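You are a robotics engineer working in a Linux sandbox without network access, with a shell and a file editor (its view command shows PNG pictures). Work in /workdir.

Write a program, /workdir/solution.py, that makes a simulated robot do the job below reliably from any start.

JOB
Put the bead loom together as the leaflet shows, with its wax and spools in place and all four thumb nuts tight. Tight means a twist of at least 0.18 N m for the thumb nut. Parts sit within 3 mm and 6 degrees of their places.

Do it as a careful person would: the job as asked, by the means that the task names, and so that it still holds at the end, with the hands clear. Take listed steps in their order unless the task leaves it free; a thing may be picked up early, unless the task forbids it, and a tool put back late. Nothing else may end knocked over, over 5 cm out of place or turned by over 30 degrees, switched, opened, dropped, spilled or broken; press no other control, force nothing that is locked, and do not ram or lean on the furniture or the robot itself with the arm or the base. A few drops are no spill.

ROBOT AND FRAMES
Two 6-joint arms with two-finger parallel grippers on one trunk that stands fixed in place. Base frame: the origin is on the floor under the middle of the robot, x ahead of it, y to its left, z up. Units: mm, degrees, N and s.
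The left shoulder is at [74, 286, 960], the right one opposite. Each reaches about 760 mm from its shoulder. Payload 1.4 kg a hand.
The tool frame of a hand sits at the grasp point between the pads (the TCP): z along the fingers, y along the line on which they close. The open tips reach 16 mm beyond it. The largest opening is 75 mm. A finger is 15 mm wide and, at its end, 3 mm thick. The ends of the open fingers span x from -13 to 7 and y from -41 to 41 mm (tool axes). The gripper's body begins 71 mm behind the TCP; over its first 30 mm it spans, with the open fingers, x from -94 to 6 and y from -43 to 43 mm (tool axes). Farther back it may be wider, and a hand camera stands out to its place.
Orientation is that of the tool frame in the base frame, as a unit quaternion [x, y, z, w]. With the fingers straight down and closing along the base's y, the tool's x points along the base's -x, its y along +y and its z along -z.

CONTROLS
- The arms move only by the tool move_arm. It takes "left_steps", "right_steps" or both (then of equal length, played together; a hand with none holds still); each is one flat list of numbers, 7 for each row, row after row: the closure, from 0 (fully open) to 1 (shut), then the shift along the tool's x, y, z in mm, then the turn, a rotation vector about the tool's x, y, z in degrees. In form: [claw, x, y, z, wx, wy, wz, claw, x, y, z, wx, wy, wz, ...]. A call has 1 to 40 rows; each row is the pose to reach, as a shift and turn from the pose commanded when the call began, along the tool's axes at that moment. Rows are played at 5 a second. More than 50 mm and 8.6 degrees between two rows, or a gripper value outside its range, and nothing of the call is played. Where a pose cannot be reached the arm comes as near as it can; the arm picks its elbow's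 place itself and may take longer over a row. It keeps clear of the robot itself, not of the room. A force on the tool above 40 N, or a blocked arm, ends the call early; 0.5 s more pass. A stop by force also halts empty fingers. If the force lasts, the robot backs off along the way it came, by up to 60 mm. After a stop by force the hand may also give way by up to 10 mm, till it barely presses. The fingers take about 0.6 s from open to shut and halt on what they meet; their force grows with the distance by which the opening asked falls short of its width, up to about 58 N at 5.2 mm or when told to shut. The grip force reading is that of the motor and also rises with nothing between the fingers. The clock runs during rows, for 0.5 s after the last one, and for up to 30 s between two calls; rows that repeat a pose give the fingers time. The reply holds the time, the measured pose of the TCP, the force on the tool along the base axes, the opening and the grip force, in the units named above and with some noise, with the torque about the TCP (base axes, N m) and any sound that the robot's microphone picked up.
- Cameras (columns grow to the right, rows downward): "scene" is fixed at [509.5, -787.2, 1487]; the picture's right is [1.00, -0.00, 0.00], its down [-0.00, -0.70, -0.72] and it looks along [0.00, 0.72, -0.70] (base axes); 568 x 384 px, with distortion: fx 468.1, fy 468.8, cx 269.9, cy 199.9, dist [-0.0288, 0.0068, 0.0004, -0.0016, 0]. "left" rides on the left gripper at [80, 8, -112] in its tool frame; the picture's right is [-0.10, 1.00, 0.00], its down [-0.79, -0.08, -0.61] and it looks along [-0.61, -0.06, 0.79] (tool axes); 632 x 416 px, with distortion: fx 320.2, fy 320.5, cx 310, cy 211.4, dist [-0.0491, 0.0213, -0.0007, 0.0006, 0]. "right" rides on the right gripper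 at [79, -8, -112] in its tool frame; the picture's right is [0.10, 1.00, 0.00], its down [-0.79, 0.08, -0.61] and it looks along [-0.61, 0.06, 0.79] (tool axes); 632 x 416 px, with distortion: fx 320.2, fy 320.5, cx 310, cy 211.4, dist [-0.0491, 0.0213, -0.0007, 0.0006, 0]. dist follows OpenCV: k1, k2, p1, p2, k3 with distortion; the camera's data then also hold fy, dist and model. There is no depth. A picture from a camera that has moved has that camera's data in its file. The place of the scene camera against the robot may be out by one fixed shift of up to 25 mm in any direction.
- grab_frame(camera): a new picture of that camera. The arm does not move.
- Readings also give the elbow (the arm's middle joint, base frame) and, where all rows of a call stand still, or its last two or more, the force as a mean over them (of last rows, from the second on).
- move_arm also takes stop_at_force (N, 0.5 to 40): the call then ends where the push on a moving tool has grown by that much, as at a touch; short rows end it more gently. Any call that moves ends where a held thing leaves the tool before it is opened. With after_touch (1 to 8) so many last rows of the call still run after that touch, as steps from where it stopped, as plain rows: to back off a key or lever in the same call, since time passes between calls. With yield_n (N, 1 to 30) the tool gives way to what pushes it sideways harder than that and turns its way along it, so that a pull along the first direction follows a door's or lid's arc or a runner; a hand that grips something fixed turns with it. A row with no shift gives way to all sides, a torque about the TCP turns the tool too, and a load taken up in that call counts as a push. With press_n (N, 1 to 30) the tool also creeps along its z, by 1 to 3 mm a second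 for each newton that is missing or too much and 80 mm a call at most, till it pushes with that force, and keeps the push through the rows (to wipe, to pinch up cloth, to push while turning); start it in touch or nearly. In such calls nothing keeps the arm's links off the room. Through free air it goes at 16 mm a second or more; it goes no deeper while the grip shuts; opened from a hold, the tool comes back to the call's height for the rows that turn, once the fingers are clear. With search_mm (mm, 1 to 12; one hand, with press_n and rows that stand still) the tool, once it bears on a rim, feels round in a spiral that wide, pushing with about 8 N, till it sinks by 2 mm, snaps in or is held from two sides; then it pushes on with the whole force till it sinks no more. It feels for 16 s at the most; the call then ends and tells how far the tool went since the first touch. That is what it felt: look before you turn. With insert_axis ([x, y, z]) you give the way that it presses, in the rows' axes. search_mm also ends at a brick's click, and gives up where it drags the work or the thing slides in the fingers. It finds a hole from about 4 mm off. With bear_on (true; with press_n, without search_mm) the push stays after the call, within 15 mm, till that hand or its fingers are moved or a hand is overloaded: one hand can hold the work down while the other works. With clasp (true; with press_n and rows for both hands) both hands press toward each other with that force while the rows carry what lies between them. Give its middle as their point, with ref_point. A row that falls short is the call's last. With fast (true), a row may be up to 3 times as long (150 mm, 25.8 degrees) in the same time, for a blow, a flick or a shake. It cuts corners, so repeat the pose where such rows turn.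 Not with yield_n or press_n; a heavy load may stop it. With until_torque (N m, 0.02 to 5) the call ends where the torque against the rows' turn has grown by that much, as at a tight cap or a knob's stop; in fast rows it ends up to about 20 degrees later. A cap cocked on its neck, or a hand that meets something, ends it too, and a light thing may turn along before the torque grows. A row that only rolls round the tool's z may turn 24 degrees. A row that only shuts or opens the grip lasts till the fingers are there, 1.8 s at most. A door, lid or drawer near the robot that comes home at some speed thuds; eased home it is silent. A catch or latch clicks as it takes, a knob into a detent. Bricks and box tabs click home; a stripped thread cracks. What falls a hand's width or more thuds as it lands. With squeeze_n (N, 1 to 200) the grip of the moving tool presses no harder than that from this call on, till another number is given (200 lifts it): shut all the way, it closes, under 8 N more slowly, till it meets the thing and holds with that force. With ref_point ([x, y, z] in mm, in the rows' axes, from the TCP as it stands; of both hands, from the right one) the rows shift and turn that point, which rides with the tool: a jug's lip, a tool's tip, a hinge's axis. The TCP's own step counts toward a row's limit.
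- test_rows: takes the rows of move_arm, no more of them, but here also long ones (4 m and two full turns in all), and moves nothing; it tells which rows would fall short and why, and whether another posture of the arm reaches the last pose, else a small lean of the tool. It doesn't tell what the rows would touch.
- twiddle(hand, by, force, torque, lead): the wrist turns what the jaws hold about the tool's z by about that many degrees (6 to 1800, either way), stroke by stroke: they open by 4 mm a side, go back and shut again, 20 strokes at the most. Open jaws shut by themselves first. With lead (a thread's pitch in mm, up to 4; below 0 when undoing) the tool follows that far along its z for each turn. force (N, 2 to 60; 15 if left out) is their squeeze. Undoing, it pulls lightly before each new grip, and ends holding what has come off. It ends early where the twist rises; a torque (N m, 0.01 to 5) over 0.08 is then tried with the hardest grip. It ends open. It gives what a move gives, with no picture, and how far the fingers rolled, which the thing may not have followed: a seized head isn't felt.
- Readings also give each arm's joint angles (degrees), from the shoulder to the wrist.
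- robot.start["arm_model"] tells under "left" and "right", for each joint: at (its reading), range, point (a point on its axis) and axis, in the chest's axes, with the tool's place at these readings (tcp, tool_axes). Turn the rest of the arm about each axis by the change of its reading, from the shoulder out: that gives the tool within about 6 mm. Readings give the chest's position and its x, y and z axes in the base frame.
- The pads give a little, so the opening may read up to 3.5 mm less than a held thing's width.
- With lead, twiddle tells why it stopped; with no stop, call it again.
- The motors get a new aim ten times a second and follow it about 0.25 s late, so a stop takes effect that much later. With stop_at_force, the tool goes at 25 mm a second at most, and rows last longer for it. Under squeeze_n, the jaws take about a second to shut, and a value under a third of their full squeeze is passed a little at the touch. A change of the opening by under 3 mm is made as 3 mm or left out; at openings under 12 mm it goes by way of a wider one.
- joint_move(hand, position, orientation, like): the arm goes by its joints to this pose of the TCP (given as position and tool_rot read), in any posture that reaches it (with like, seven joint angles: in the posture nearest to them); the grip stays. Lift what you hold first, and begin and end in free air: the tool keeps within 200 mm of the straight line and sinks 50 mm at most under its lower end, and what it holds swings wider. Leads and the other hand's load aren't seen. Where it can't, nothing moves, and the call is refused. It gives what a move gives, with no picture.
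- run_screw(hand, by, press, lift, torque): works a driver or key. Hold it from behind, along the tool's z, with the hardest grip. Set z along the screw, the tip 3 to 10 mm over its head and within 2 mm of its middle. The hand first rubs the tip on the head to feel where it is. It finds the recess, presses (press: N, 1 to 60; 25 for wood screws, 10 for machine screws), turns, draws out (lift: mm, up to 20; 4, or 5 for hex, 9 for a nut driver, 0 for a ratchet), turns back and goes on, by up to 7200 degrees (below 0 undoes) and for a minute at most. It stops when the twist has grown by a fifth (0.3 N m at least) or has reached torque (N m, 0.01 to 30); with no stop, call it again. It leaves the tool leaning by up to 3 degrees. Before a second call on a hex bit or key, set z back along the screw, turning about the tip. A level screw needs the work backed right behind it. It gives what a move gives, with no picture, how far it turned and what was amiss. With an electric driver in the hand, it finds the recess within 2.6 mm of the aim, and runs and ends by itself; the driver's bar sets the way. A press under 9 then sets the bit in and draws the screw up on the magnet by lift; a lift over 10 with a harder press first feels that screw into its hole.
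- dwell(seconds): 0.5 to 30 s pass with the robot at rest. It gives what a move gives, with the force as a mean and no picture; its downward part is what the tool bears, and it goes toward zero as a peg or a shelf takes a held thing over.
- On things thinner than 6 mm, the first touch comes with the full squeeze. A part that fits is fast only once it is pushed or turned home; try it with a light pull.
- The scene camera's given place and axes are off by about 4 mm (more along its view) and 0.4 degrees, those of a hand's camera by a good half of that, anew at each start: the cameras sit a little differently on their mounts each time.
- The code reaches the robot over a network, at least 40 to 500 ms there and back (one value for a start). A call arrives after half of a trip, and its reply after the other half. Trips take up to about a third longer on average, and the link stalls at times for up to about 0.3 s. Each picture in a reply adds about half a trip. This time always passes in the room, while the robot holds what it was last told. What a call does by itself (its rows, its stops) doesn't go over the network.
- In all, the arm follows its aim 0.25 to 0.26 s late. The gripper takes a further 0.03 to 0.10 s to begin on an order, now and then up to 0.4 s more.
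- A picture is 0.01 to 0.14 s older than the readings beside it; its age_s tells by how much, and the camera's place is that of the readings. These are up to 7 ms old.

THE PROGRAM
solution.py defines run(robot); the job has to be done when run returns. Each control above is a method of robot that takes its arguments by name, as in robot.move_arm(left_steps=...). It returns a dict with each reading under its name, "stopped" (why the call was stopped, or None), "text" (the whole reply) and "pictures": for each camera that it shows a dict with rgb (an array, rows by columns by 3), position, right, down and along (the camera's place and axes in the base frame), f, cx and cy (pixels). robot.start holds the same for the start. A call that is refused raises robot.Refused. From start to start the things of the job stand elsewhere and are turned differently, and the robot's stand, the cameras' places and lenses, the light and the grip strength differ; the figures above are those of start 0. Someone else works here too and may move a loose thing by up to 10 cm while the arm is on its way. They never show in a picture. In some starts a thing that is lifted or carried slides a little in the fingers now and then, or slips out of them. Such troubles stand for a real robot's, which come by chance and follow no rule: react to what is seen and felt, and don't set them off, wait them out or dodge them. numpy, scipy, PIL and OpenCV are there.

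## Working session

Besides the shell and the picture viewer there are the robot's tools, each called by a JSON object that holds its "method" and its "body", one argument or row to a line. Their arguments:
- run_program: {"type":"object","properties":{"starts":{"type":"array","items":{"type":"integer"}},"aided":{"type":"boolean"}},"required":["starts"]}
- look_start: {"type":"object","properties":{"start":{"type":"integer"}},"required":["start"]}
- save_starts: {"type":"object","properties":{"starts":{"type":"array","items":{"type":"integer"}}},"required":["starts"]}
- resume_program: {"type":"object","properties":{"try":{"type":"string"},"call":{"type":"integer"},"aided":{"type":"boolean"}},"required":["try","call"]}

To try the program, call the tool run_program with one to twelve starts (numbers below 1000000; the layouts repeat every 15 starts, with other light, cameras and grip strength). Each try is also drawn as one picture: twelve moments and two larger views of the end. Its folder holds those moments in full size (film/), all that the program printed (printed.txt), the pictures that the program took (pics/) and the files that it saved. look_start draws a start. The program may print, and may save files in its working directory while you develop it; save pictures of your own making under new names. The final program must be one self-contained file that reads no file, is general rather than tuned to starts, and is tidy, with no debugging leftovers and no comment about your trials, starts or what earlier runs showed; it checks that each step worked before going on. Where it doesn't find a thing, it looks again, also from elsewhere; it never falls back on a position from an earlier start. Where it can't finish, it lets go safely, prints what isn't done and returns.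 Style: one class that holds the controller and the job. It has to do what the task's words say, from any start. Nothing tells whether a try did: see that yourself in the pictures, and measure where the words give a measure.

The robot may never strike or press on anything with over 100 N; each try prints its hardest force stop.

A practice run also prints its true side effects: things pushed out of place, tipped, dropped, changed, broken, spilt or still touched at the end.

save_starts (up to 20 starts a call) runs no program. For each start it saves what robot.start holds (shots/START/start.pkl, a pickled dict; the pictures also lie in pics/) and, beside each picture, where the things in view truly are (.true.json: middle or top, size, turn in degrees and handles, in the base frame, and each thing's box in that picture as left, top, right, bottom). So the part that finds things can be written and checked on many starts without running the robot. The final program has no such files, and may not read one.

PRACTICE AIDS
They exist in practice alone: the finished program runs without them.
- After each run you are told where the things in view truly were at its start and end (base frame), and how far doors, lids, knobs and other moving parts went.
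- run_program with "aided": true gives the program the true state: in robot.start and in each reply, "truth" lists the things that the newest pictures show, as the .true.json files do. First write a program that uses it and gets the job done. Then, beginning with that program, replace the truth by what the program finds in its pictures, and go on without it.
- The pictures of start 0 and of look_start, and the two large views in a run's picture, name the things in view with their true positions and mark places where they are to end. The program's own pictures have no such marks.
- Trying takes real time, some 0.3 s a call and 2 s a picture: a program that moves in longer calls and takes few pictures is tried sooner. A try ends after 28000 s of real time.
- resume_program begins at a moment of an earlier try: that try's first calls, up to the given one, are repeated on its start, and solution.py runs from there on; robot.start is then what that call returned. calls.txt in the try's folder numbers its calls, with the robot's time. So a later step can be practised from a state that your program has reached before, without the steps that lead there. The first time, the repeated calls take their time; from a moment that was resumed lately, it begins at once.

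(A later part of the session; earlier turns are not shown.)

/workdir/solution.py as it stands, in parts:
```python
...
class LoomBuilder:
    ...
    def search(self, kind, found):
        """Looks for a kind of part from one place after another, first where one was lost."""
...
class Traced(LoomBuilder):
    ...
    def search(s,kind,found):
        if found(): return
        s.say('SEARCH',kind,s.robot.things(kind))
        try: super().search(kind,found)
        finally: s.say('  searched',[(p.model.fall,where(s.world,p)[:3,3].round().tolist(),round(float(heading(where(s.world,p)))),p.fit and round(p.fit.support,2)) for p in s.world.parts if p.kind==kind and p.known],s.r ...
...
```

{"method": "run_program", "body": {
  "starts": [164,165,166,167,168,169,170,171,172,173,174,175],
  "aided": true
}}

```text
start 164: the program ran to its end; ended at 1403 s after 817 calls; force stops 0; side effects: none; picture: runs/066_start164/film.png
truly, at the start (base frame, mm): loom bed middle [455.0, 70.0, 784.0], turned -81.0 degrees; thread wax middle [551.0, -235.0, 750.0], turned 178.0 degrees; warp spool middle [357.0, -370.0, 760.0], turned -14.0 degrees; loom side middle [667.0, 314.0, 763.0], turned -95.0 degrees; warp roller middle [465.0, 362.0, 763.0], turned -92.0 degrees; comb bar middle [485.0, -183.0, 749.0], turned -93.0 degrees; warp spool middle [359.0, -283.0, 760.0], turned 103.0 degrees; loom side middle [645.0, -144.0, 763.0], turned -99.0 degrees; warp roller middle [464.0, 302.0, 763.0], turned -92.0 degrees; comb bar middle [550.0, -355.0, 749.0], turned 88.0 degrees; thumb nut middle [649.0, 30.0, 748.0], turned 119.0 degrees; thumb nut middle [310.0, 95.0, 748.0], turned -70.0 degrees; thumb nut middle [321.0, -184.0, 748.0], turned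 -107.0 degrees; thumb nut middle [307.0, -75.0, 748.0], turned -114.0 degrees; roller rest middle [464.0, 333.0, 753.0], turned -92.0 degrees
truly, at the end (base frame, mm): loom bed middle [455.0, 70.0, 784.0], turned -81.0 degrees; thread wax middle [455.0, 69.0, 768.0], turned -156.0 degrees; warp spool middle [462.0, 21.0, 778.0], turned -132.0 degrees; loom side middle [406.0, 62.0, 781.0], turned 99.0 degrees; warp roller middle [474.0, -47.0, 789.0], turned -81.0 degrees; comb bar middle [443.0, 148.0, 813.0], turned -81.0 degrees; warp spool middle [447.0, 118.0, 778.0], turned 82.0 degrees; loom side middle [505.0, 77.0, 781.0], turned -81.0 degrees; warp roller middle [437.0, 186.0, 789.0], turned -81.0 degrees; comb bar middle [468.0, -9.0, 813.0], turned 99.0 degrees; thumb nut middle [517.0, -2.0, 824.0], turned 94.0 degrees; thumb nut middle [393.0, 141.0, 824.0], turned 73.0 degrees; thumb nut middle [492.0, 156.0, 824.0], turned 63.0 degrees; roller rest middle [464.0, 332.0, 753.0], turned -92.0 degrees
Setback: the comb isn't where it was.
Setback: the nut has slid too far in the fingers.
The loom is assembled.
real time 2294 cpu 191

start 165: the program ran to its end; ended at 1546 s after 752 calls; force stops 0; side effects: none; picture: runs/066_start165/film.png
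truly, at the start (base frame, mm): loom bed middle [443.0, -31.0, 784.0], turned -47.0 degrees; thread wax middle [547.0, -338.0, 750.0], turned -150.0 degrees; warp spool middle [621.0, -196.0, 760.0], turned -11.0 degrees; loom side middle [507.0, 104.0, 763.0], turned 126.0 degrees; warp roller middle [222.0, 193.0, 763.0], turned -70.0 degrees; comb bar middle [729.0, -364.0, 749.0], turned -179.0 degrees; warp spool middle [603.0, -286.0, 760.0], turned -105.0 degrees; loom side middle [540.0, 189.0, 763.0], turned -46.0 degrees; warp roller middle [243.0, 136.0, 763.0], turned -70.0 degrees; comb bar middle [671.0, -89.0, 749.0], turned -132.0 degrees; thumb nut middle [299.0, -42.0, 748.0], turned -47.0 degrees; thumb nut middle [310.0, -118.0, 748.0], turned 111.0 degrees; thumb nut middle [448.0, -235.0, 748.0], turned 70.0 degrees; thumb nut middle [760.0, -183.0, 748.0], turned -40.0 degrees; roller rest middle [232.0, 165.0, 753.0], turned -70.0 degrees
truly, at the end (base frame, mm): loom bed middle [445.0, -30.0, 784.0], turned -47.0 degrees; thread wax middle [444.0, -30.0, 768.0], turned -113.0 degrees; warp spool middle [478.0, -66.0, 778.0], turned 14.0 degrees; loom side middle [409.0, -65.0, 781.0], turned 133.0 degrees; warp roller middle [365.0, 55.0, 789.0], turned -47.0 degrees; comb bar middle [499.0, -89.0, 813.0], turned -47.0 degrees; warp spool middle [410.0, 6.0, 778.0], turned -68.0 degrees; loom side middle [482.0, 4.0, 781.0], turned -47.0 degrees; warp roller middle [526.0, -115.0, 789.0], turned -47.0 degrees; comb bar middle [390.0, 27.0, 813.0], turned -47.0 degrees; thumb nut middle [426.0, 63.0, 824.0], turned 111.0 degrees; thumb nut middle [353.0, -6.0, 824.0], turned -69.0 degrees; thumb nut middle [463.0, -123.0, 824.0],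 turned 45.0 degrees; thumb nut middle [536.0, -54.0, 824.0], turned -29.0 degrees; sealed bead pot middle [389.0, 615.0, 779.0], turned -45.0 degrees; sealed bead pot middle [460.0, 559.0, 779.0], turned -45.0 degrees
Setback: the comb has slid too far in the fingers.
The loom is assembled.
real time 2484 cpu 175

start 166: the program ran to its end; ended at 1334 s after 699 calls; force stops 0; side effects: none; picture: runs/066_start166/film.png
truly, at the start (base frame, mm): loom bed middle [460.0, 240.0, 784.0], turned -90.0 degrees; thread wax middle [546.0, 45.0, 750.0], turned -18.0 degrees; warp spool middle [334.0, 98.0, 760.0], turned -72.0 degrees; loom side middle [652.0, 281.0, 763.0], turned 102.0 degrees; warp roller middle [379.0, 563.0, 763.0], turned -78.0 degrees; comb bar middle [425.0, -4.0, 749.0], turned 158.0 degrees; warp spool middle [397.0, -113.0, 760.0], turned -139.0 degrees; loom side middle [620.0, -57.0, 763.0], turned 91.0 degrees; warp roller middle [391.0, 504.0, 763.0], turned -78.0 degrees; comb bar middle [468.0, -208.0, 749.0], turned 103.0 degrees; thumb nut middle [313.0, 378.0, 748.0], turned 86.0 degrees; thumb nut middle [300.0, 285.0, 748.0], turned -147.0 degrees; thumb nut middle [317.0, 232.0, 748.0], turned -59.0 degrees; thumb nut middle [308.0, -18.0, 748.0], turned -84.0 degrees; roller rest middle [385.0, 534.0, 753.0], turned -78.0 degrees
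truly, at the end (base frame, mm): loom bed middle [458.0, 239.0, 784.0], turned -90.0 degrees; thread wax middle [459.0, 240.0, 768.0], turned 0.0 degrees; warp spool middle [459.0, 288.0, 778.0], turned 163.0 degrees; loom side middle [408.0, 239.0, 781.0], turned -90.0 degrees; warp roller middle [457.0, 121.0, 789.0], turned -90.0 degrees; comb bar middle [458.0, 319.0, 813.0], turned -91.0 degrees; loom side middle [509.0, 239.0, 781.0], turned 90.0 degrees; warp roller middle [459.0, 357.0, 789.0], turned -91.0 degrees; comb bar middle [457.0, 160.0, 813.0], turned 89.0 degrees; thumb nut middle [508.0, 159.0, 824.0], turned -95.0 degrees; thumb nut middle [509.0, 319.0, 824.0], turned -82.0 degrees; thumb nut middle [409.0, 319.0, 824.0], turned 93.0 degrees; roller rest middle [385.0, 531.0, 753.0], turned -78.0 degrees
[86] move_arm stopped in row 7 (left hand): the held thing left the tool; the commanded pose is now the measured one ['stopped in row 7 (left hand): t
Setback: stopped in row 7 (left hand): the held thing left the tool.
Setback: the nut stands elsewhere.
The loom is assembled.
real time 2209 cpu 193

start 167: the program ran to its end; ended at 1466 s after 758 calls; force stops 0; side effects: none; picture: runs/066_start167/film.png
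truly, at the start (base frame, mm): loom bed middle [453.0, -17.0, 784.0], turned -41.0 degrees; thread wax middle [652.0, -390.0, 750.0], turned 45.0 degrees; warp spool middle [653.0, -100.0, 760.0], turned -63.0 degrees; loom side middle [560.0, 146.0, 763.0], turned 139.0 degrees; warp roller middle [266.0, 207.0, 763.0], turned -39.0 degrees; comb bar middle [706.0, -283.0, 749.0], turned -24.0 degrees; warp spool middle [571.0, -333.0, 760.0], turned 131.0 degrees; loom side middle [620.0, 7.0, 763.0], turned -44.0 degrees; warp roller middle [313.0, 170.0, 763.0], turned -39.0 degrees; comb bar middle [675.0, -223.0, 749.0], turned -45.0 degrees; thumb nut middle [515.0, -228.0, 748.0], turned 165.0 degrees; thumb nut middle [563.0, -256.0, 748.0], turned -68.0 degrees; thumb nut middle [471.0, 145.0, 748.0], turned 71.0 degrees; thumb nut middle [634.0, -342.0, 748.0], turned 143.0 degrees; roller rest middle [289.0, 189.0, 753.0], turned -39.0 degrees
truly, at the end (base frame, mm): loom bed middle [452.0, -18.0, 784.0], turned -42.0 degrees; thread wax middle [452.0, -18.0, 768.0], turned 105.0 degrees; warp spool middle [488.0, -51.0, 778.0], turned -65.0 degrees; loom side middle [419.0, -56.0, 781.0], turned 138.0 degrees; warp roller middle [364.0, 60.0, 789.0], turned 138.0 degrees; comb bar middle [513.0, -71.0, 813.0], turned -42.0 degrees; warp spool middle [416.0, 15.0, 778.0], turned -124.0 degrees; loom side middle [486.0, 19.0, 781.0], turned -42.0 degrees; warp roller middle [540.0, -97.0, 789.0], turned -42.0 degrees; comb bar middle [394.0, 36.0, 813.0], turned -42.0 degrees; thumb nut middle [359.0, -1.0, 824.0], turned 7.0 degrees; thumb nut middle [478.0, -109.0, 824.0], turned 82.0 degrees; thumb nut middle [426.0, 73.0, 824.0], turned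 -155.0 degrees; thumb nut middle [545.0, -34.0, 824.0], turned 148.0 degrees; sealed bead pot middle [389.0, 615.0, 779.0], turned -45.0 degrees; sealed bead pot middle [460.0, 559.0, 779.0], turned -45.0 degrees
Setback: the wax stands elsewhere.
[177] move_arm stopped in row 5 (left hand): the held thing left the tool; the commanded pose is now the measured one ['stopped in row 5 (left hand): 
Setback: stopped in row 5 (left hand): the held thing left the tool.
The loom is assembled.
real time 2315 cpu 153

start 168: the program ran to its end; ended at 1455 s after 810 calls; force stops 0; side effects: none; picture: runs/066_start168/film.png
truly, at the start (base frame, mm): loom bed middle [462.0, 23.0, 784.0], turned 132.0 degrees; thread wax middle [494.0, -273.0, 750.0], turned -11.0 degrees; warp spool middle [313.0, -128.0, 760.0], turned 122.0 degrees; loom side middle [444.0, 218.0, 763.0], turned 144.0 degrees; warp roller middle [207.0, 233.0, 763.0], turned -57.0 degrees; comb bar middle [593.0, -210.0, 749.0], turned -35.0 degrees; warp spool middle [720.0, -207.0, 760.0], turned 71.0 degrees; loom side middle [660.0, -16.0, 763.0], turned -44.0 degrees; warp roller middle [240.0, 183.0, 763.0], turned -57.0 degrees; comb bar middle [651.0, -415.0, 749.0], turned -120.0 degrees; thumb nut middle [293.0, 16.0, 748.0], turned 124.0 degrees; thumb nut middle [287.0, -76.0, 748.0], turned 44.0 degrees; thumb nut middle [337.0, -21.0, 748.0], turned 59.0 degrees; thumb nut middle [373.0, -59.0, 748.0], turned 96.0 degrees; roller rest middle [223.0, 209.0, 753.0], turned -57.0 degrees
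truly, at the end (base frame, mm): loom bed middle [460.0, 24.0, 784.0], turned 132.0 degrees; thread wax middle [461.0, 23.0, 768.0], turned 25.0 degrees; warp spool middle [428.0, 60.0, 778.0], turned 146.0 degrees; loom side middle [423.0, -10.0, 781.0], turned 132.0 degrees; warp roller middle [538.0, -66.0, 789.0], turned -48.0 degrees; comb bar middle [407.0, 84.0, 813.0], turned -48.0 degrees; warp spool middle [493.0, -13.0, 778.0], turned 70.0 degrees; loom side middle [498.0, 57.0, 781.0], turned -48.0 degrees; warp roller middle [383.0, 112.0, 789.0], turned -48.0 degrees; comb bar middle [513.0, -37.0, 813.0], turned -48.0 degrees; thumb nut middle [444.0, 117.0, 824.0], turned 75.0 degrees; thumb nut middle [476.0, -69.0, 824.0], turned -147.0 degrees; thumb nut middle [370.0, 50.0, 824.0], turned 46.0 degrees; thumb nut middle [551.0, -3.0, 824.0], turned 46.0 degrees; sealed bead pot middle [353.0, 651.0, 779.0], turned -45.0 degrees; sealed bead pot middle [424.0, 594.0, 779.0], turned -45.0 degrees
[86 166s]   LOWER FAILED
[179 324s]   NOTE looked again side 4 0.76
The loom is assembled.
real time 2466 cpu 191

start 169: the program ran to its end; ended at 1102 s after 691 calls; force stops 0; side effects: none; picture: runs/066_start169/film.png
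truly, at the start (base frame, mm): loom bed middle [404.0, -9.0, 784.0], turned 128.0 degrees; thread wax middle [570.0, -300.0, 750.0], turned 127.0 degrees; warp spool middle [615.0, -386.0, 760.0], turned -62.0 degrees; loom side middle [410.0, 271.0, 763.0], turned 125.0 degrees; warp roller middle [242.0, 235.0, 763.0], turned -37.0 degrees; comb bar middle [614.0, -227.0, 749.0], turned -153.0 degrees; warp spool middle [520.0, -247.0, 760.0], turned -127.0 degrees; loom side middle [664.0, -8.0, 763.0], turned -48.0 degrees; warp roller middle [290.0, 199.0, 763.0], turned -37.0 degrees; comb bar middle [657.0, -134.0, 749.0], turned 49.0 degrees; thumb nut middle [406.0, -214.0, 748.0], turned -85.0 degrees; thumb nut middle [292.0, -82.0, 748.0], turned -37.0 degrees; thumb nut middle [508.0, 108.0, 748.0], turned 175.0 degrees; thumb nut middle [679.0, -303.0, 748.0], turned -132.0 degrees; roller rest middle [265.0, 217.0, 753.0], turned -37.0 degrees; leaflet middle [721.0, 211.0, 873.0], turned -45.0 degrees
truly, at the end (base frame, mm): loom bed middle [405.0, -9.0, 784.0], turned 128.0 degrees; thread wax middle [405.0, -9.0, 768.0], turned 172.0 degrees; warp spool middle [374.0, 29.0, 778.0], turned -5.0 degrees; loom side middle [366.0, -40.0, 781.0], turned 129.0 degrees; warp roller middle [332.0, 82.0, 789.0], turned -51.0 degrees; comb bar middle [454.0, -72.0, 813.0], turned -52.0 degrees; warp spool middle [436.0, -47.0, 778.0], turned 84.0 degrees; loom side middle [445.0, 22.0, 781.0], turned -51.0 degrees; warp roller middle [479.0, -101.0, 789.0], turned -52.0 degrees; comb bar middle [355.0, 53.0, 813.0], turned 128.0 degrees; thumb nut middle [316.0, 23.0, 824.0], turned 82.0 degrees; thumb nut middle [416.0, -102.0, 824.0], turned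 -52.0 degrees; thumb nut middle [394.0, 85.0, 824.0], turned 134.0 degrees; thumb nut middle [494.0, -40.0, 824.0], turned -134.0 degrees; sealed bead pot middle [353.0, 651.0, 779.0], turned -45.0 degrees; sealed bead pot middle [424.0, 594.0, 779.0], turned -45.0 degrees
The loom is assembled.
real time 1982 cpu 143

start 170: the program ran to its end; ended at 1267 s after 704 calls; force stops 0; side effects: none; picture: runs/066_start170/film.png
truly, at the start (base frame, mm): loom bed middle [470.0, -133.0, 784.0], turned -102.0 degrees; thread wax middle [609.0, -461.0, 750.0], turned -80.0 degrees; warp spool middle [348.0, -485.0, 760.0], turned 162.0 degrees; loom side middle [617.0, -28.0, 763.0], turned -87.0 degrees; warp roller middle [469.0, 175.0, 763.0], turned -87.0 degrees; comb bar middle [401.0, -360.0, 749.0], turned 109.0 degrees; warp spool middle [534.0, -549.0, 760.0], turned 95.0 degrees; loom side middle [655.0, -377.0, 763.0], turned 16.0 degrees; warp roller middle [472.0, 115.0, 763.0], turned -87.0 degrees; comb bar middle [425.0, -574.0, 749.0], turned -85.0 degrees; thumb nut middle [299.0, -40.0, 748.0], turned 18.0 degrees; thumb nut middle [308.0, -311.0, 748.0], turned -92.0 degrees; thumb nut middle [328.0, -423.0, 748.0], turned 82.0 degrees; thumb nut middle [316.0, -134.0, 748.0], turned 73.0 degrees; roller rest middle [470.0, 146.0, 753.0], turned -87.0 degrees
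truly, at the end (base frame, mm): loom bed middle [470.0, -133.0, 784.0], turned -102.0 degrees; thread wax middle [470.0, -133.0, 768.0], turned -45.0 degrees; warp spool middle [460.0, -181.0, 778.0], turned -144.0 degrees; loom side middle [520.0, -143.0, 781.0], turned -102.0 degrees; warp roller middle [493.0, -17.0, 789.0], turned -102.0 degrees; comb bar middle [454.0, -211.0, 813.0], turned 78.0 degrees; warp spool middle [480.0, -85.0, 778.0], turned 151.0 degrees; loom side middle [421.0, -123.0, 781.0], turned 79.0 degrees; warp roller middle [446.0, -249.0, 789.0], turned -102.0 degrees; comb bar middle [486.0, -54.0, 813.0], turned -102.0 degrees; thumb nut middle [535.0, -65.0, 824.0], turned -69.0 degrees; thumb nut middle [405.0, -201.0, 824.0], turned 28.0 degrees; thumb nut middle [437.0, -44.0, 824.0], turned -85.0 degrees; thumb nut middle [503.0, -221.0, 824.0], turned 34.0 degrees; roller rest middle [470.0, 144.0, 753.0], turned -87.0 degrees
The loom is assembled.
real time 2155 cpu 147

start 171: the program ran to its end; ended at 1346 s after 753 calls; force stops 0; side effects: none; picture: runs/066_start171/film.png
truly, at the start (base frame, mm): loom bed middle [465.0, 147.0, 784.0], turned 90.0 degrees; thread wax middle [299.0, 181.0, 750.0], turned -136.0 degrees; warp spool middle [443.0, -202.0, 760.0], turned -39.0 degrees; loom side middle [633.0, 282.0, 763.0], turned -104.0 degrees; warp roller middle [477.0, 470.0, 763.0], turned -89.0 degrees; comb bar middle [450.0, -86.0, 749.0], turned -47.0 degrees; warp spool middle [336.0, -8.0, 760.0], turned -2.0 degrees; loom side middle [631.0, -14.0, 763.0], turned -94.0 degrees; warp roller middle [478.0, 410.0, 763.0], turned -89.0 degrees; comb bar middle [545.0, -173.0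, 749.0], turned -16.0 degrees; thumb nut middle [264.0, -12.0, 748.0], turned 54.0 degrees; thumb nut middle [305.0, -77.0, 748.0], turned 151.0 degrees; thumb nut middle [299.0, 275.0, 748.0], turned 69.0 degrees; thumb nut middle [412.0, -276.0, 748.0], turned -105.0 degrees; roller rest middle [478.0, 441.0, 753.0], turned -89.0 degrees
truly, at the end (base frame, mm): loom bed middle [465.0, 147.0, 784.0], turned 90.0 degrees; thread wax middle [465.0, 147.0, 768.0], turned 25.0 degrees; warp spool middle [464.0, 98.0, 778.0], turned -20.0 degrees; loom side middle [515.0, 147.0, 781.0], turned 90.0 degrees; warp roller middle [464.0, 29.0, 789.0], turned -90.0 degrees; comb bar middle [465.0, 227.0, 813.0], turned -90.0 degrees; warp spool middle [465.0, 196.0, 778.0], turned -145.0 degrees; loom side middle [415.0, 147.0, 781.0], turned -90.0 degrees; warp roller middle [465.0, 264.0, 789.0], turned -90.0 degrees; comb bar middle [464.0, 67.0, 813.0], turned -90.0 degrees; thumb nut middle [514.0, 227.0, 824.0], turned 0.0 degrees; thumb nut middle [414.0, 227.0, 824.0], turned -28.0 degrees; thumb nut middle [515.0, 67.0, 824.0], turned -153.0 degrees; thumb nut middle [415.0, 67.0, 824.0], turned -97.0 degrees; roller rest middle [477.0, 437.0, 753.0], turned -89.0 degrees
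Setback: the wax isn't where it was.
[215 432s]   NOTE looked again side 2 0.69
The loom is assembled.
real time 2186 cpu 186

start 172: the program ran to its end; ended at 1320 s after 752 calls; force stops 0; side effects: none; picture: runs/066_start172/film.png
truly, at the start (base frame, mm): loom bed middle [454.0, 33.0, 784.0], turned 100.0 degrees; thread wax middle [411.0, -185.0, 750.0], turned 174.0 degrees; warp spool middle [314.0, -256.0, 760.0], turned -179.0 degrees; loom side middle [642.0, 334.0, 763.0], turned -90.0 degrees; warp roller middle [387.0, 318.0, 763.0], turned -95.0 degrees; comb bar middle [564.0, -342.0, 749.0], turned -87.0 degrees; warp spool middle [317.0, -130.0, 760.0], turned 138.0 degrees; loom side middle [598.0, -15.0, 763.0], turned 84.0 degrees; warp roller middle [382.0, 258.0, 763.0], turned -95.0 degrees; comb bar middle [612.0, -242.0, 749.0], turned 50.0 degrees; thumb nut middle [320.0, 88.0, 748.0], turned 180.0 degrees; thumb nut middle [540.0, 326.0, 748.0], turned -146.0 degrees; thumb nut middle [390.0, -248.0, 748.0], turned -107.0 degrees; thumb nut middle [661.0, -105.0, 748.0], turned 55.0 degrees; roller rest middle [385.0, 288.0, 753.0], turned -95.0 degrees
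truly, at the end (base frame, mm): loom bed middle [454.0, 33.0, 784.0], turned 100.0 degrees; thread wax middle [454.0, 33.0, 768.0], turned -169.0 degrees; warp spool middle [463.0, -15.0, 778.0], turned -90.0 degrees; loom side middle [503.0, 42.0, 781.0], turned 100.0 degrees; warp roller middle [474.0, -83.0, 789.0], turned -80.0 degrees; comb bar middle [467.0, -46.0, 813.0], turned -80.0 degrees; warp spool middle [445.0, 82.0, 778.0], turned -26.0 degrees; loom side middle [404.0, 25.0, 781.0], turned 100.0 degrees; warp roller middle [432.0, 149.0, 789.0], turned -80.0 degrees; comb bar middle [440.0, 112.0, 813.0], turned 100.0 degrees; thumb nut middle [489.0, 121.0, 824.0], turned -21.0 degrees; thumb nut middle [390.0, 103.0, 824.0], turned -34.0 degrees; thumb nut middle [517.0, -37.0, 824.0], turned -55.0 degrees; thumb nut middle [418.0, -54.0, 824.0], turned 179.0 degrees; roller rest middle [385.0, 287.0, 753.0], turned -95.0 degrees
[736] move_arm stopped in row 7 (left hand): the held thing left the tool; the commanded pose is now the measured one ['stopped in row 7 (left hand): 
The loom is assembled.
real time 2211 cpu 165

start 173: the program ran to its end; ended at 1439 s after 721 calls; force stops 0; side effects: none; picture: runs/066_start173/film.png
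truly, at the start (base frame, mm): loom bed middle [460.0, 140.0, 784.0], turned -90.0 degrees; thread wax middle [377.0, -82.0, 750.0], turned -137.0 degrees; warp spool middle [301.0, -131.0, 760.0], turned 90.0 degrees; loom side middle [653.0, 301.0, 763.0], turned -98.0 degrees; warp roller middle [424.0, 475.0, 763.0], turned -87.0 degrees; comb bar middle [501.0, -78.0, 749.0], turned 90.0 degrees; warp spool middle [403.0, -272.0, 760.0], turned -92.0 degrees; loom side middle [648.0, -28.0, 763.0], turned -77.0 degrees; warp roller middle [428.0, 415.0, 763.0], turned -87.0 degrees; comb bar middle [500.0, -163.0, 749.0], turned -109.0 degrees; thumb nut middle [537.0, 344.0, 748.0], turned 90.0 degrees; thumb nut middle [353.0, 169.0, 748.0], turned -51.0 degrees; thumb nut middle [313.0, -2.0, 748.0], turned -114.0 degrees; thumb nut middle [350.0, 53.0, 748.0], turned -33.0 degrees; roller rest middle [426.0, 445.0, 753.0], turned -87.0 degrees
truly, at the end (base frame, mm): loom bed middle [459.0, 141.0, 784.0], turned -89.0 degrees; thread wax middle [459.0, 141.0, 768.0], turned -131.0 degrees; warp spool middle [459.0, 190.0, 778.0], turned -48.0 degrees; loom side middle [409.0, 140.0, 781.0], turned 90.0 degrees; warp roller middle [460.0, 258.0, 789.0], turned -90.0 degrees; comb bar middle [458.0, 221.0, 813.0], turned 91.0 degrees; warp spool middle [460.0, 92.0, 778.0], turned 10.0 degrees; loom side middle [510.0, 141.0, 781.0], turned -89.0 degrees; warp roller middle [461.0, 23.0, 789.0], turned -89.0 degrees; comb bar middle [459.0, 61.0, 813.0], turned -90.0 degrees; thumb nut middle [408.0, 220.0, 824.0], turned 42.0 degrees; thumb nut middle [508.0, 221.0, 824.0], turned 133.0 degrees; thumb nut middle [410.0, 60.0, 824.0], turned -144.0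 degrees; thumb nut middle [510.0, 61.0, 824.0], turned -54.0 degrees; roller rest middle [426.0, 443.0, 753.0], turned -87.0 degrees
[143 295s]   NOTE looked again side 2 0.68
Setback: the nut stands elsewhere.
The loom is assembled.
real time 2299 cpu 154

start 174: the program ran to its end; ended at 1207 s after 697 calls; force stops 0; side effects: none; picture: runs/066_start174/film.png
truly, at the start (base frame, mm): loom bed middle [397.0, 186.0, 784.0], turned -93.0 degrees; thread wax middle [264.0, -126.0, 750.0], turned 19.0 degrees; warp spool middle [283.0, 192.0, 760.0], turned -179.0 degrees; loom side middle [576.0, 355.0, 763.0], turned -79.0 degrees; warp roller middle [341.0, 501.0, 763.0], turned -72.0 degrees; comb bar middle [514.0, -153.0, 749.0], turned -12.0 degrees; warp spool middle [439.0, -8.0, 760.0], turned 177.0 degrees; loom side middle [589.0, -3.0, 763.0], turned -79.0 degrees; warp roller middle [360.0, 444.0, 763.0], turned -72.0 degrees; comb bar middle [444.0, -254.0, 749.0], turned -92.0 degrees; thumb nut middle [575.0, 173.0, 748.0], turned -129.0 degrees; thumb nut middle [275.0, 124.0, 748.0], turned -49.0 degrees; thumb nut middle [330.0, -91.0, 748.0], turned -174.0 degrees; thumb nut middle [316.0, -25.0, 748.0], turned -126.0 degrees; roller rest middle [350.0, 473.0, 753.0], turned -72.0 degrees; leaflet middle [759.0, 278.0, 873.0], turned -87.0 degrees
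truly, at the end (base frame, mm): loom bed middle [399.0, 187.0, 784.0], turned -93.0 degrees; thread wax middle [399.0, 187.0, 768.0], turned 9.0 degrees; warp spool middle [396.0, 137.0, 778.0], turned -55.0 degrees; loom side middle [350.0, 190.0, 781.0], turned 87.0 degrees; warp roller middle [393.0, 69.0, 789.0], turned -93.0 degrees; comb bar middle [404.0, 266.0, 813.0], turned 87.0 degrees; warp spool middle [401.0, 236.0, 778.0], turned 25.0 degrees; loom side middle [449.0, 184.0, 781.0], turned -93.0 degrees; comb bar middle [394.0, 106.0, 813.0], turned -93.0 degrees; thumb nut middle [445.0, 104.0, 824.0], turned -171.0 degrees; thumb nut middle [353.0, 269.0, 824.0], turned 24.0 degrees; thumb nut middle [345.0, 109.0, 824.0], turned -146.0 degrees; roller rest middle [350.0, 471.0, 753.0], turned -72.0 degrees
[232 445s]   LOWER FAILED
The loom is assembled.
real time 2052 cpu 168

start 175: the program ran to its end; ended at 1363 s after 759 calls; force stops 0; side effects: none; picture: runs/066_start175/film.png
truly, at the start (base frame, mm): loom bed middle [423.0, 48.0, 784.0], turned -46.0 degrees; thread wax middle [468.0, -243.0, 750.0], turned 130.0 degrees; warp spool middle [482.0, -170.0, 760.0], turned 139.0 degrees; loom side middle [373.0, 300.0, 763.0], turned -60.0 degrees; warp roller middle [206.0, 214.0, 763.0], turned -53.0 degrees; comb bar middle [638.0, -69.0, 749.0], turned 27.0 degrees; warp spool middle [530.0, -261.0, 760.0], turned -78.0 degrees; loom side middle [620.0, 71.0, 763.0], turned 139.0 degrees; warp roller middle [243.0, 167.0, 763.0], turned -53.0 degrees; comb bar middle [599.0, -357.0, 749.0], turned -77.0 degrees; thumb nut middle [388.0, -68.0, 748.0], turned 41.0 degrees; thumb nut middle [264.0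, -7.0, 748.0], turned 65.0 degrees; thumb nut middle [316.0, -100.0, 748.0], turned 18.0 degrees; thumb nut middle [582.0, -155.0, 748.0], turned 14.0 degrees; roller rest middle [224.0, 191.0, 753.0], turned -53.0 degrees
truly, at the end (base frame, mm): loom bed middle [424.0, 50.0, 784.0], turned -46.0 degrees; thread wax middle [423.0, 50.0, 768.0], turned 168.0 degrees; warp spool middle [458.0, 15.0, 778.0], turned 178.0 degrees; loom side middle [388.0, 16.0, 781.0], turned -46.0 degrees; warp roller middle [505.0, -35.0, 789.0], turned -46.0 degrees; comb bar middle [369.0, 107.0, 813.0], turned 133.0 degrees; warp spool middle [390.0, 85.0, 778.0], turned -41.0 degrees; loom side middle [460.0, 84.0, 781.0], turned 133.0 degrees; warp roller middle [342.0, 136.0, 789.0], turned -47.0 degrees; comb bar middle [479.0, -8.0, 813.0], turned -46.0 degrees; thumb nut middle [332.0, 73.0, 824.0], turned 39.0 degrees; thumb nut middle [404.0, 143.0, 824.0], turned -12.0 degrees; thumb nut middle [443.0, -42.0, 824.0], turned 15.0 degrees; thumb nut middle [515.0, 27.0, 824.0], turned 10.0 degrees; sealed bead pot middle [389.0, 629.0, 779.0], turned -45.0 degrees; sealed bead pot middle [318.0, 686.0, 779.0], turned -45.0 degrees
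[157 283s]   NOTE looked again side 4 0.74
The loom is assembled.
real time 2333 cpu 175
```

```bash
cd /workdir; for r in runs/066_*; do echo -n "${r#runs/066_start}: "; grep -h "PAST SEAT\|Thumb nut" $r/trace.txt | sed 's/.*turns, \([0-9.]*\) N.*/\1/; s/.*PAST SEAT \([-0-9.]*\).*/(\1)/' | tr '\n' ' '; echo; done; grep -h -B1 "NOTE looked again side" runs/066_*/trace.txt | cut -c1-120
```

```text
164: 0.53 (28.0) 0.51 (31.0) 0.51 (30.0) 0.41 (29.0) 
165: 0.44 (26.0) 0.29 (25.0) 0.39 (25.0) 0.54 (28.0) 
166: 0.29 (23.0) 0.27 (26.0) 0.43 (34.0) 0.45 (34.0) 
167: 0.33 (28.0) 0.30 (24.0) 0.38 (25.0) 0.41 (24.0) 
168: 0.29 (24.0) 0.27 (26.0) 0.58 (27.0) 0.35 (27.0) 
169: 0.45 (34.0) 0.37 (35.0) 0.38 (36.0) 0.65 (35.0) 
170: 0.51 (29.0) 0.46 (28.0) 0.31 (30.0) 0.32 (30.0) 
171: 0.32 (33.0) 0.28 (34.0) 0.57 (34.0) 0.28 (34.0) 
172: 0.36 (22.0) 0.31 (24.0) 0.32 (23.0) 0.51 (37.0) 
173: 0.42 (26.0) 0.30 (27.0) 0.55 (27.0) 0.48 (27.0) 
174: 0.53 (34.0) 0.65 (35.0) 0.58 (34.0) 0.49 (36.0) 
175: 0.28 (31.0) 0.32 (29.0) 0.27 (31.0) 0.41 (29.0) 
[175 317s]   seat side True 0.63/148 [7.8 2.2 6.4] a3.5
[179 324s]   NOTE looked again side 4 0.76
--
[213 428s]   seat side True 0.60/157 [-4.   1.   4.9] a1.9
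[215 432s]   NOTE looked again side 2 0.69
--
[141 290s]   seat side True 0.57/138 [2.6 2.6 4.7] a2.4
[143 295s]   NOTE looked again side 2 0.68
--
[153 276s]   seat side True 0.75/218 [2.7 0.5 3.4] a2.5
[157 283s]   NOTE looked again side 4 0.74
```

```bash
cd /workdir; grep -il "crack\|stripp" runs/*/trace.txt runs/*/printed.txt 2>/dev/null | head; cat > /tmp/a4.py <<'E'
import glob,re,numpy as np
rows=[]; free=[]
for f in sorted(glob.glob('/workdir/runs/0[4-6]*/trace.txt')):
    last=None; sol=open(f.replace('trace.txt','solution.py')).read()
    sq=re.search(r'NUT_SQUEEZE.*= ([0-9.]+)',sol).group(1)
    for l in open(f):
        m=re.search(r'stroke (\w+) rows (\d+) (\w+) free (\w+) T \[(.*?)\] F \[(.*?)\].* z [0-9.]+ ([0-9.]+) \(\[.*?, ([0-9.]+)\], ([-0-9.]+)',l)
        if m:
            T=float(m.group(5).split(',')[2])
            if m.group(3)=='LAST' and m.group(4)=='True': last=T
            if m.group(3)=='run' and m.group(4)=='True' and float(m.group(7))<1600: free.append(T)
        m=re.search(r'tightened ([0-9.]+) \(\[.*?, ([0-9.]+)\].*PAST SEAT ([-0-9.]+)',l)
        if m and last is not None and float(m.group(2))==824 and 10<float(m.group(3))<60: rows.append((float(m.group(3)),last,float(sq))); last=None
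a=np.array(rows); print(len(a),set(a[:,2]),'free',np.mean(free),np.std(free),len(free))
for lo in range(18,44,2):
    s=a[(a[:,0]>=lo)&(a[:,0]<lo+2)]
    if len(s): print(lo,len(s),s[:,1].mean().round(2),s[:,1].std().round(2))
print(np.polyfit(a[:,0],a[:,1],1))
E
python3 /tmp/a4.py
```

```text
323 {np.float64(46.0)} free 0.10198285101822079 0.03318129946371996 2799
20 4 0.37 0.06
22 20 0.39 0.1
24 39 0.37 0.09
26 63 0.38 0.09
28 58 0.39 0.09
30 55 0.42 0.11
32 25 0.43 0.1
34 30 0.44 0.13
36 8 0.43 0.08
38 7 0.42 0.1
40 4 0.46 0.12
42 4 0.38 0.1
[0.00402587 0.28527871]
```

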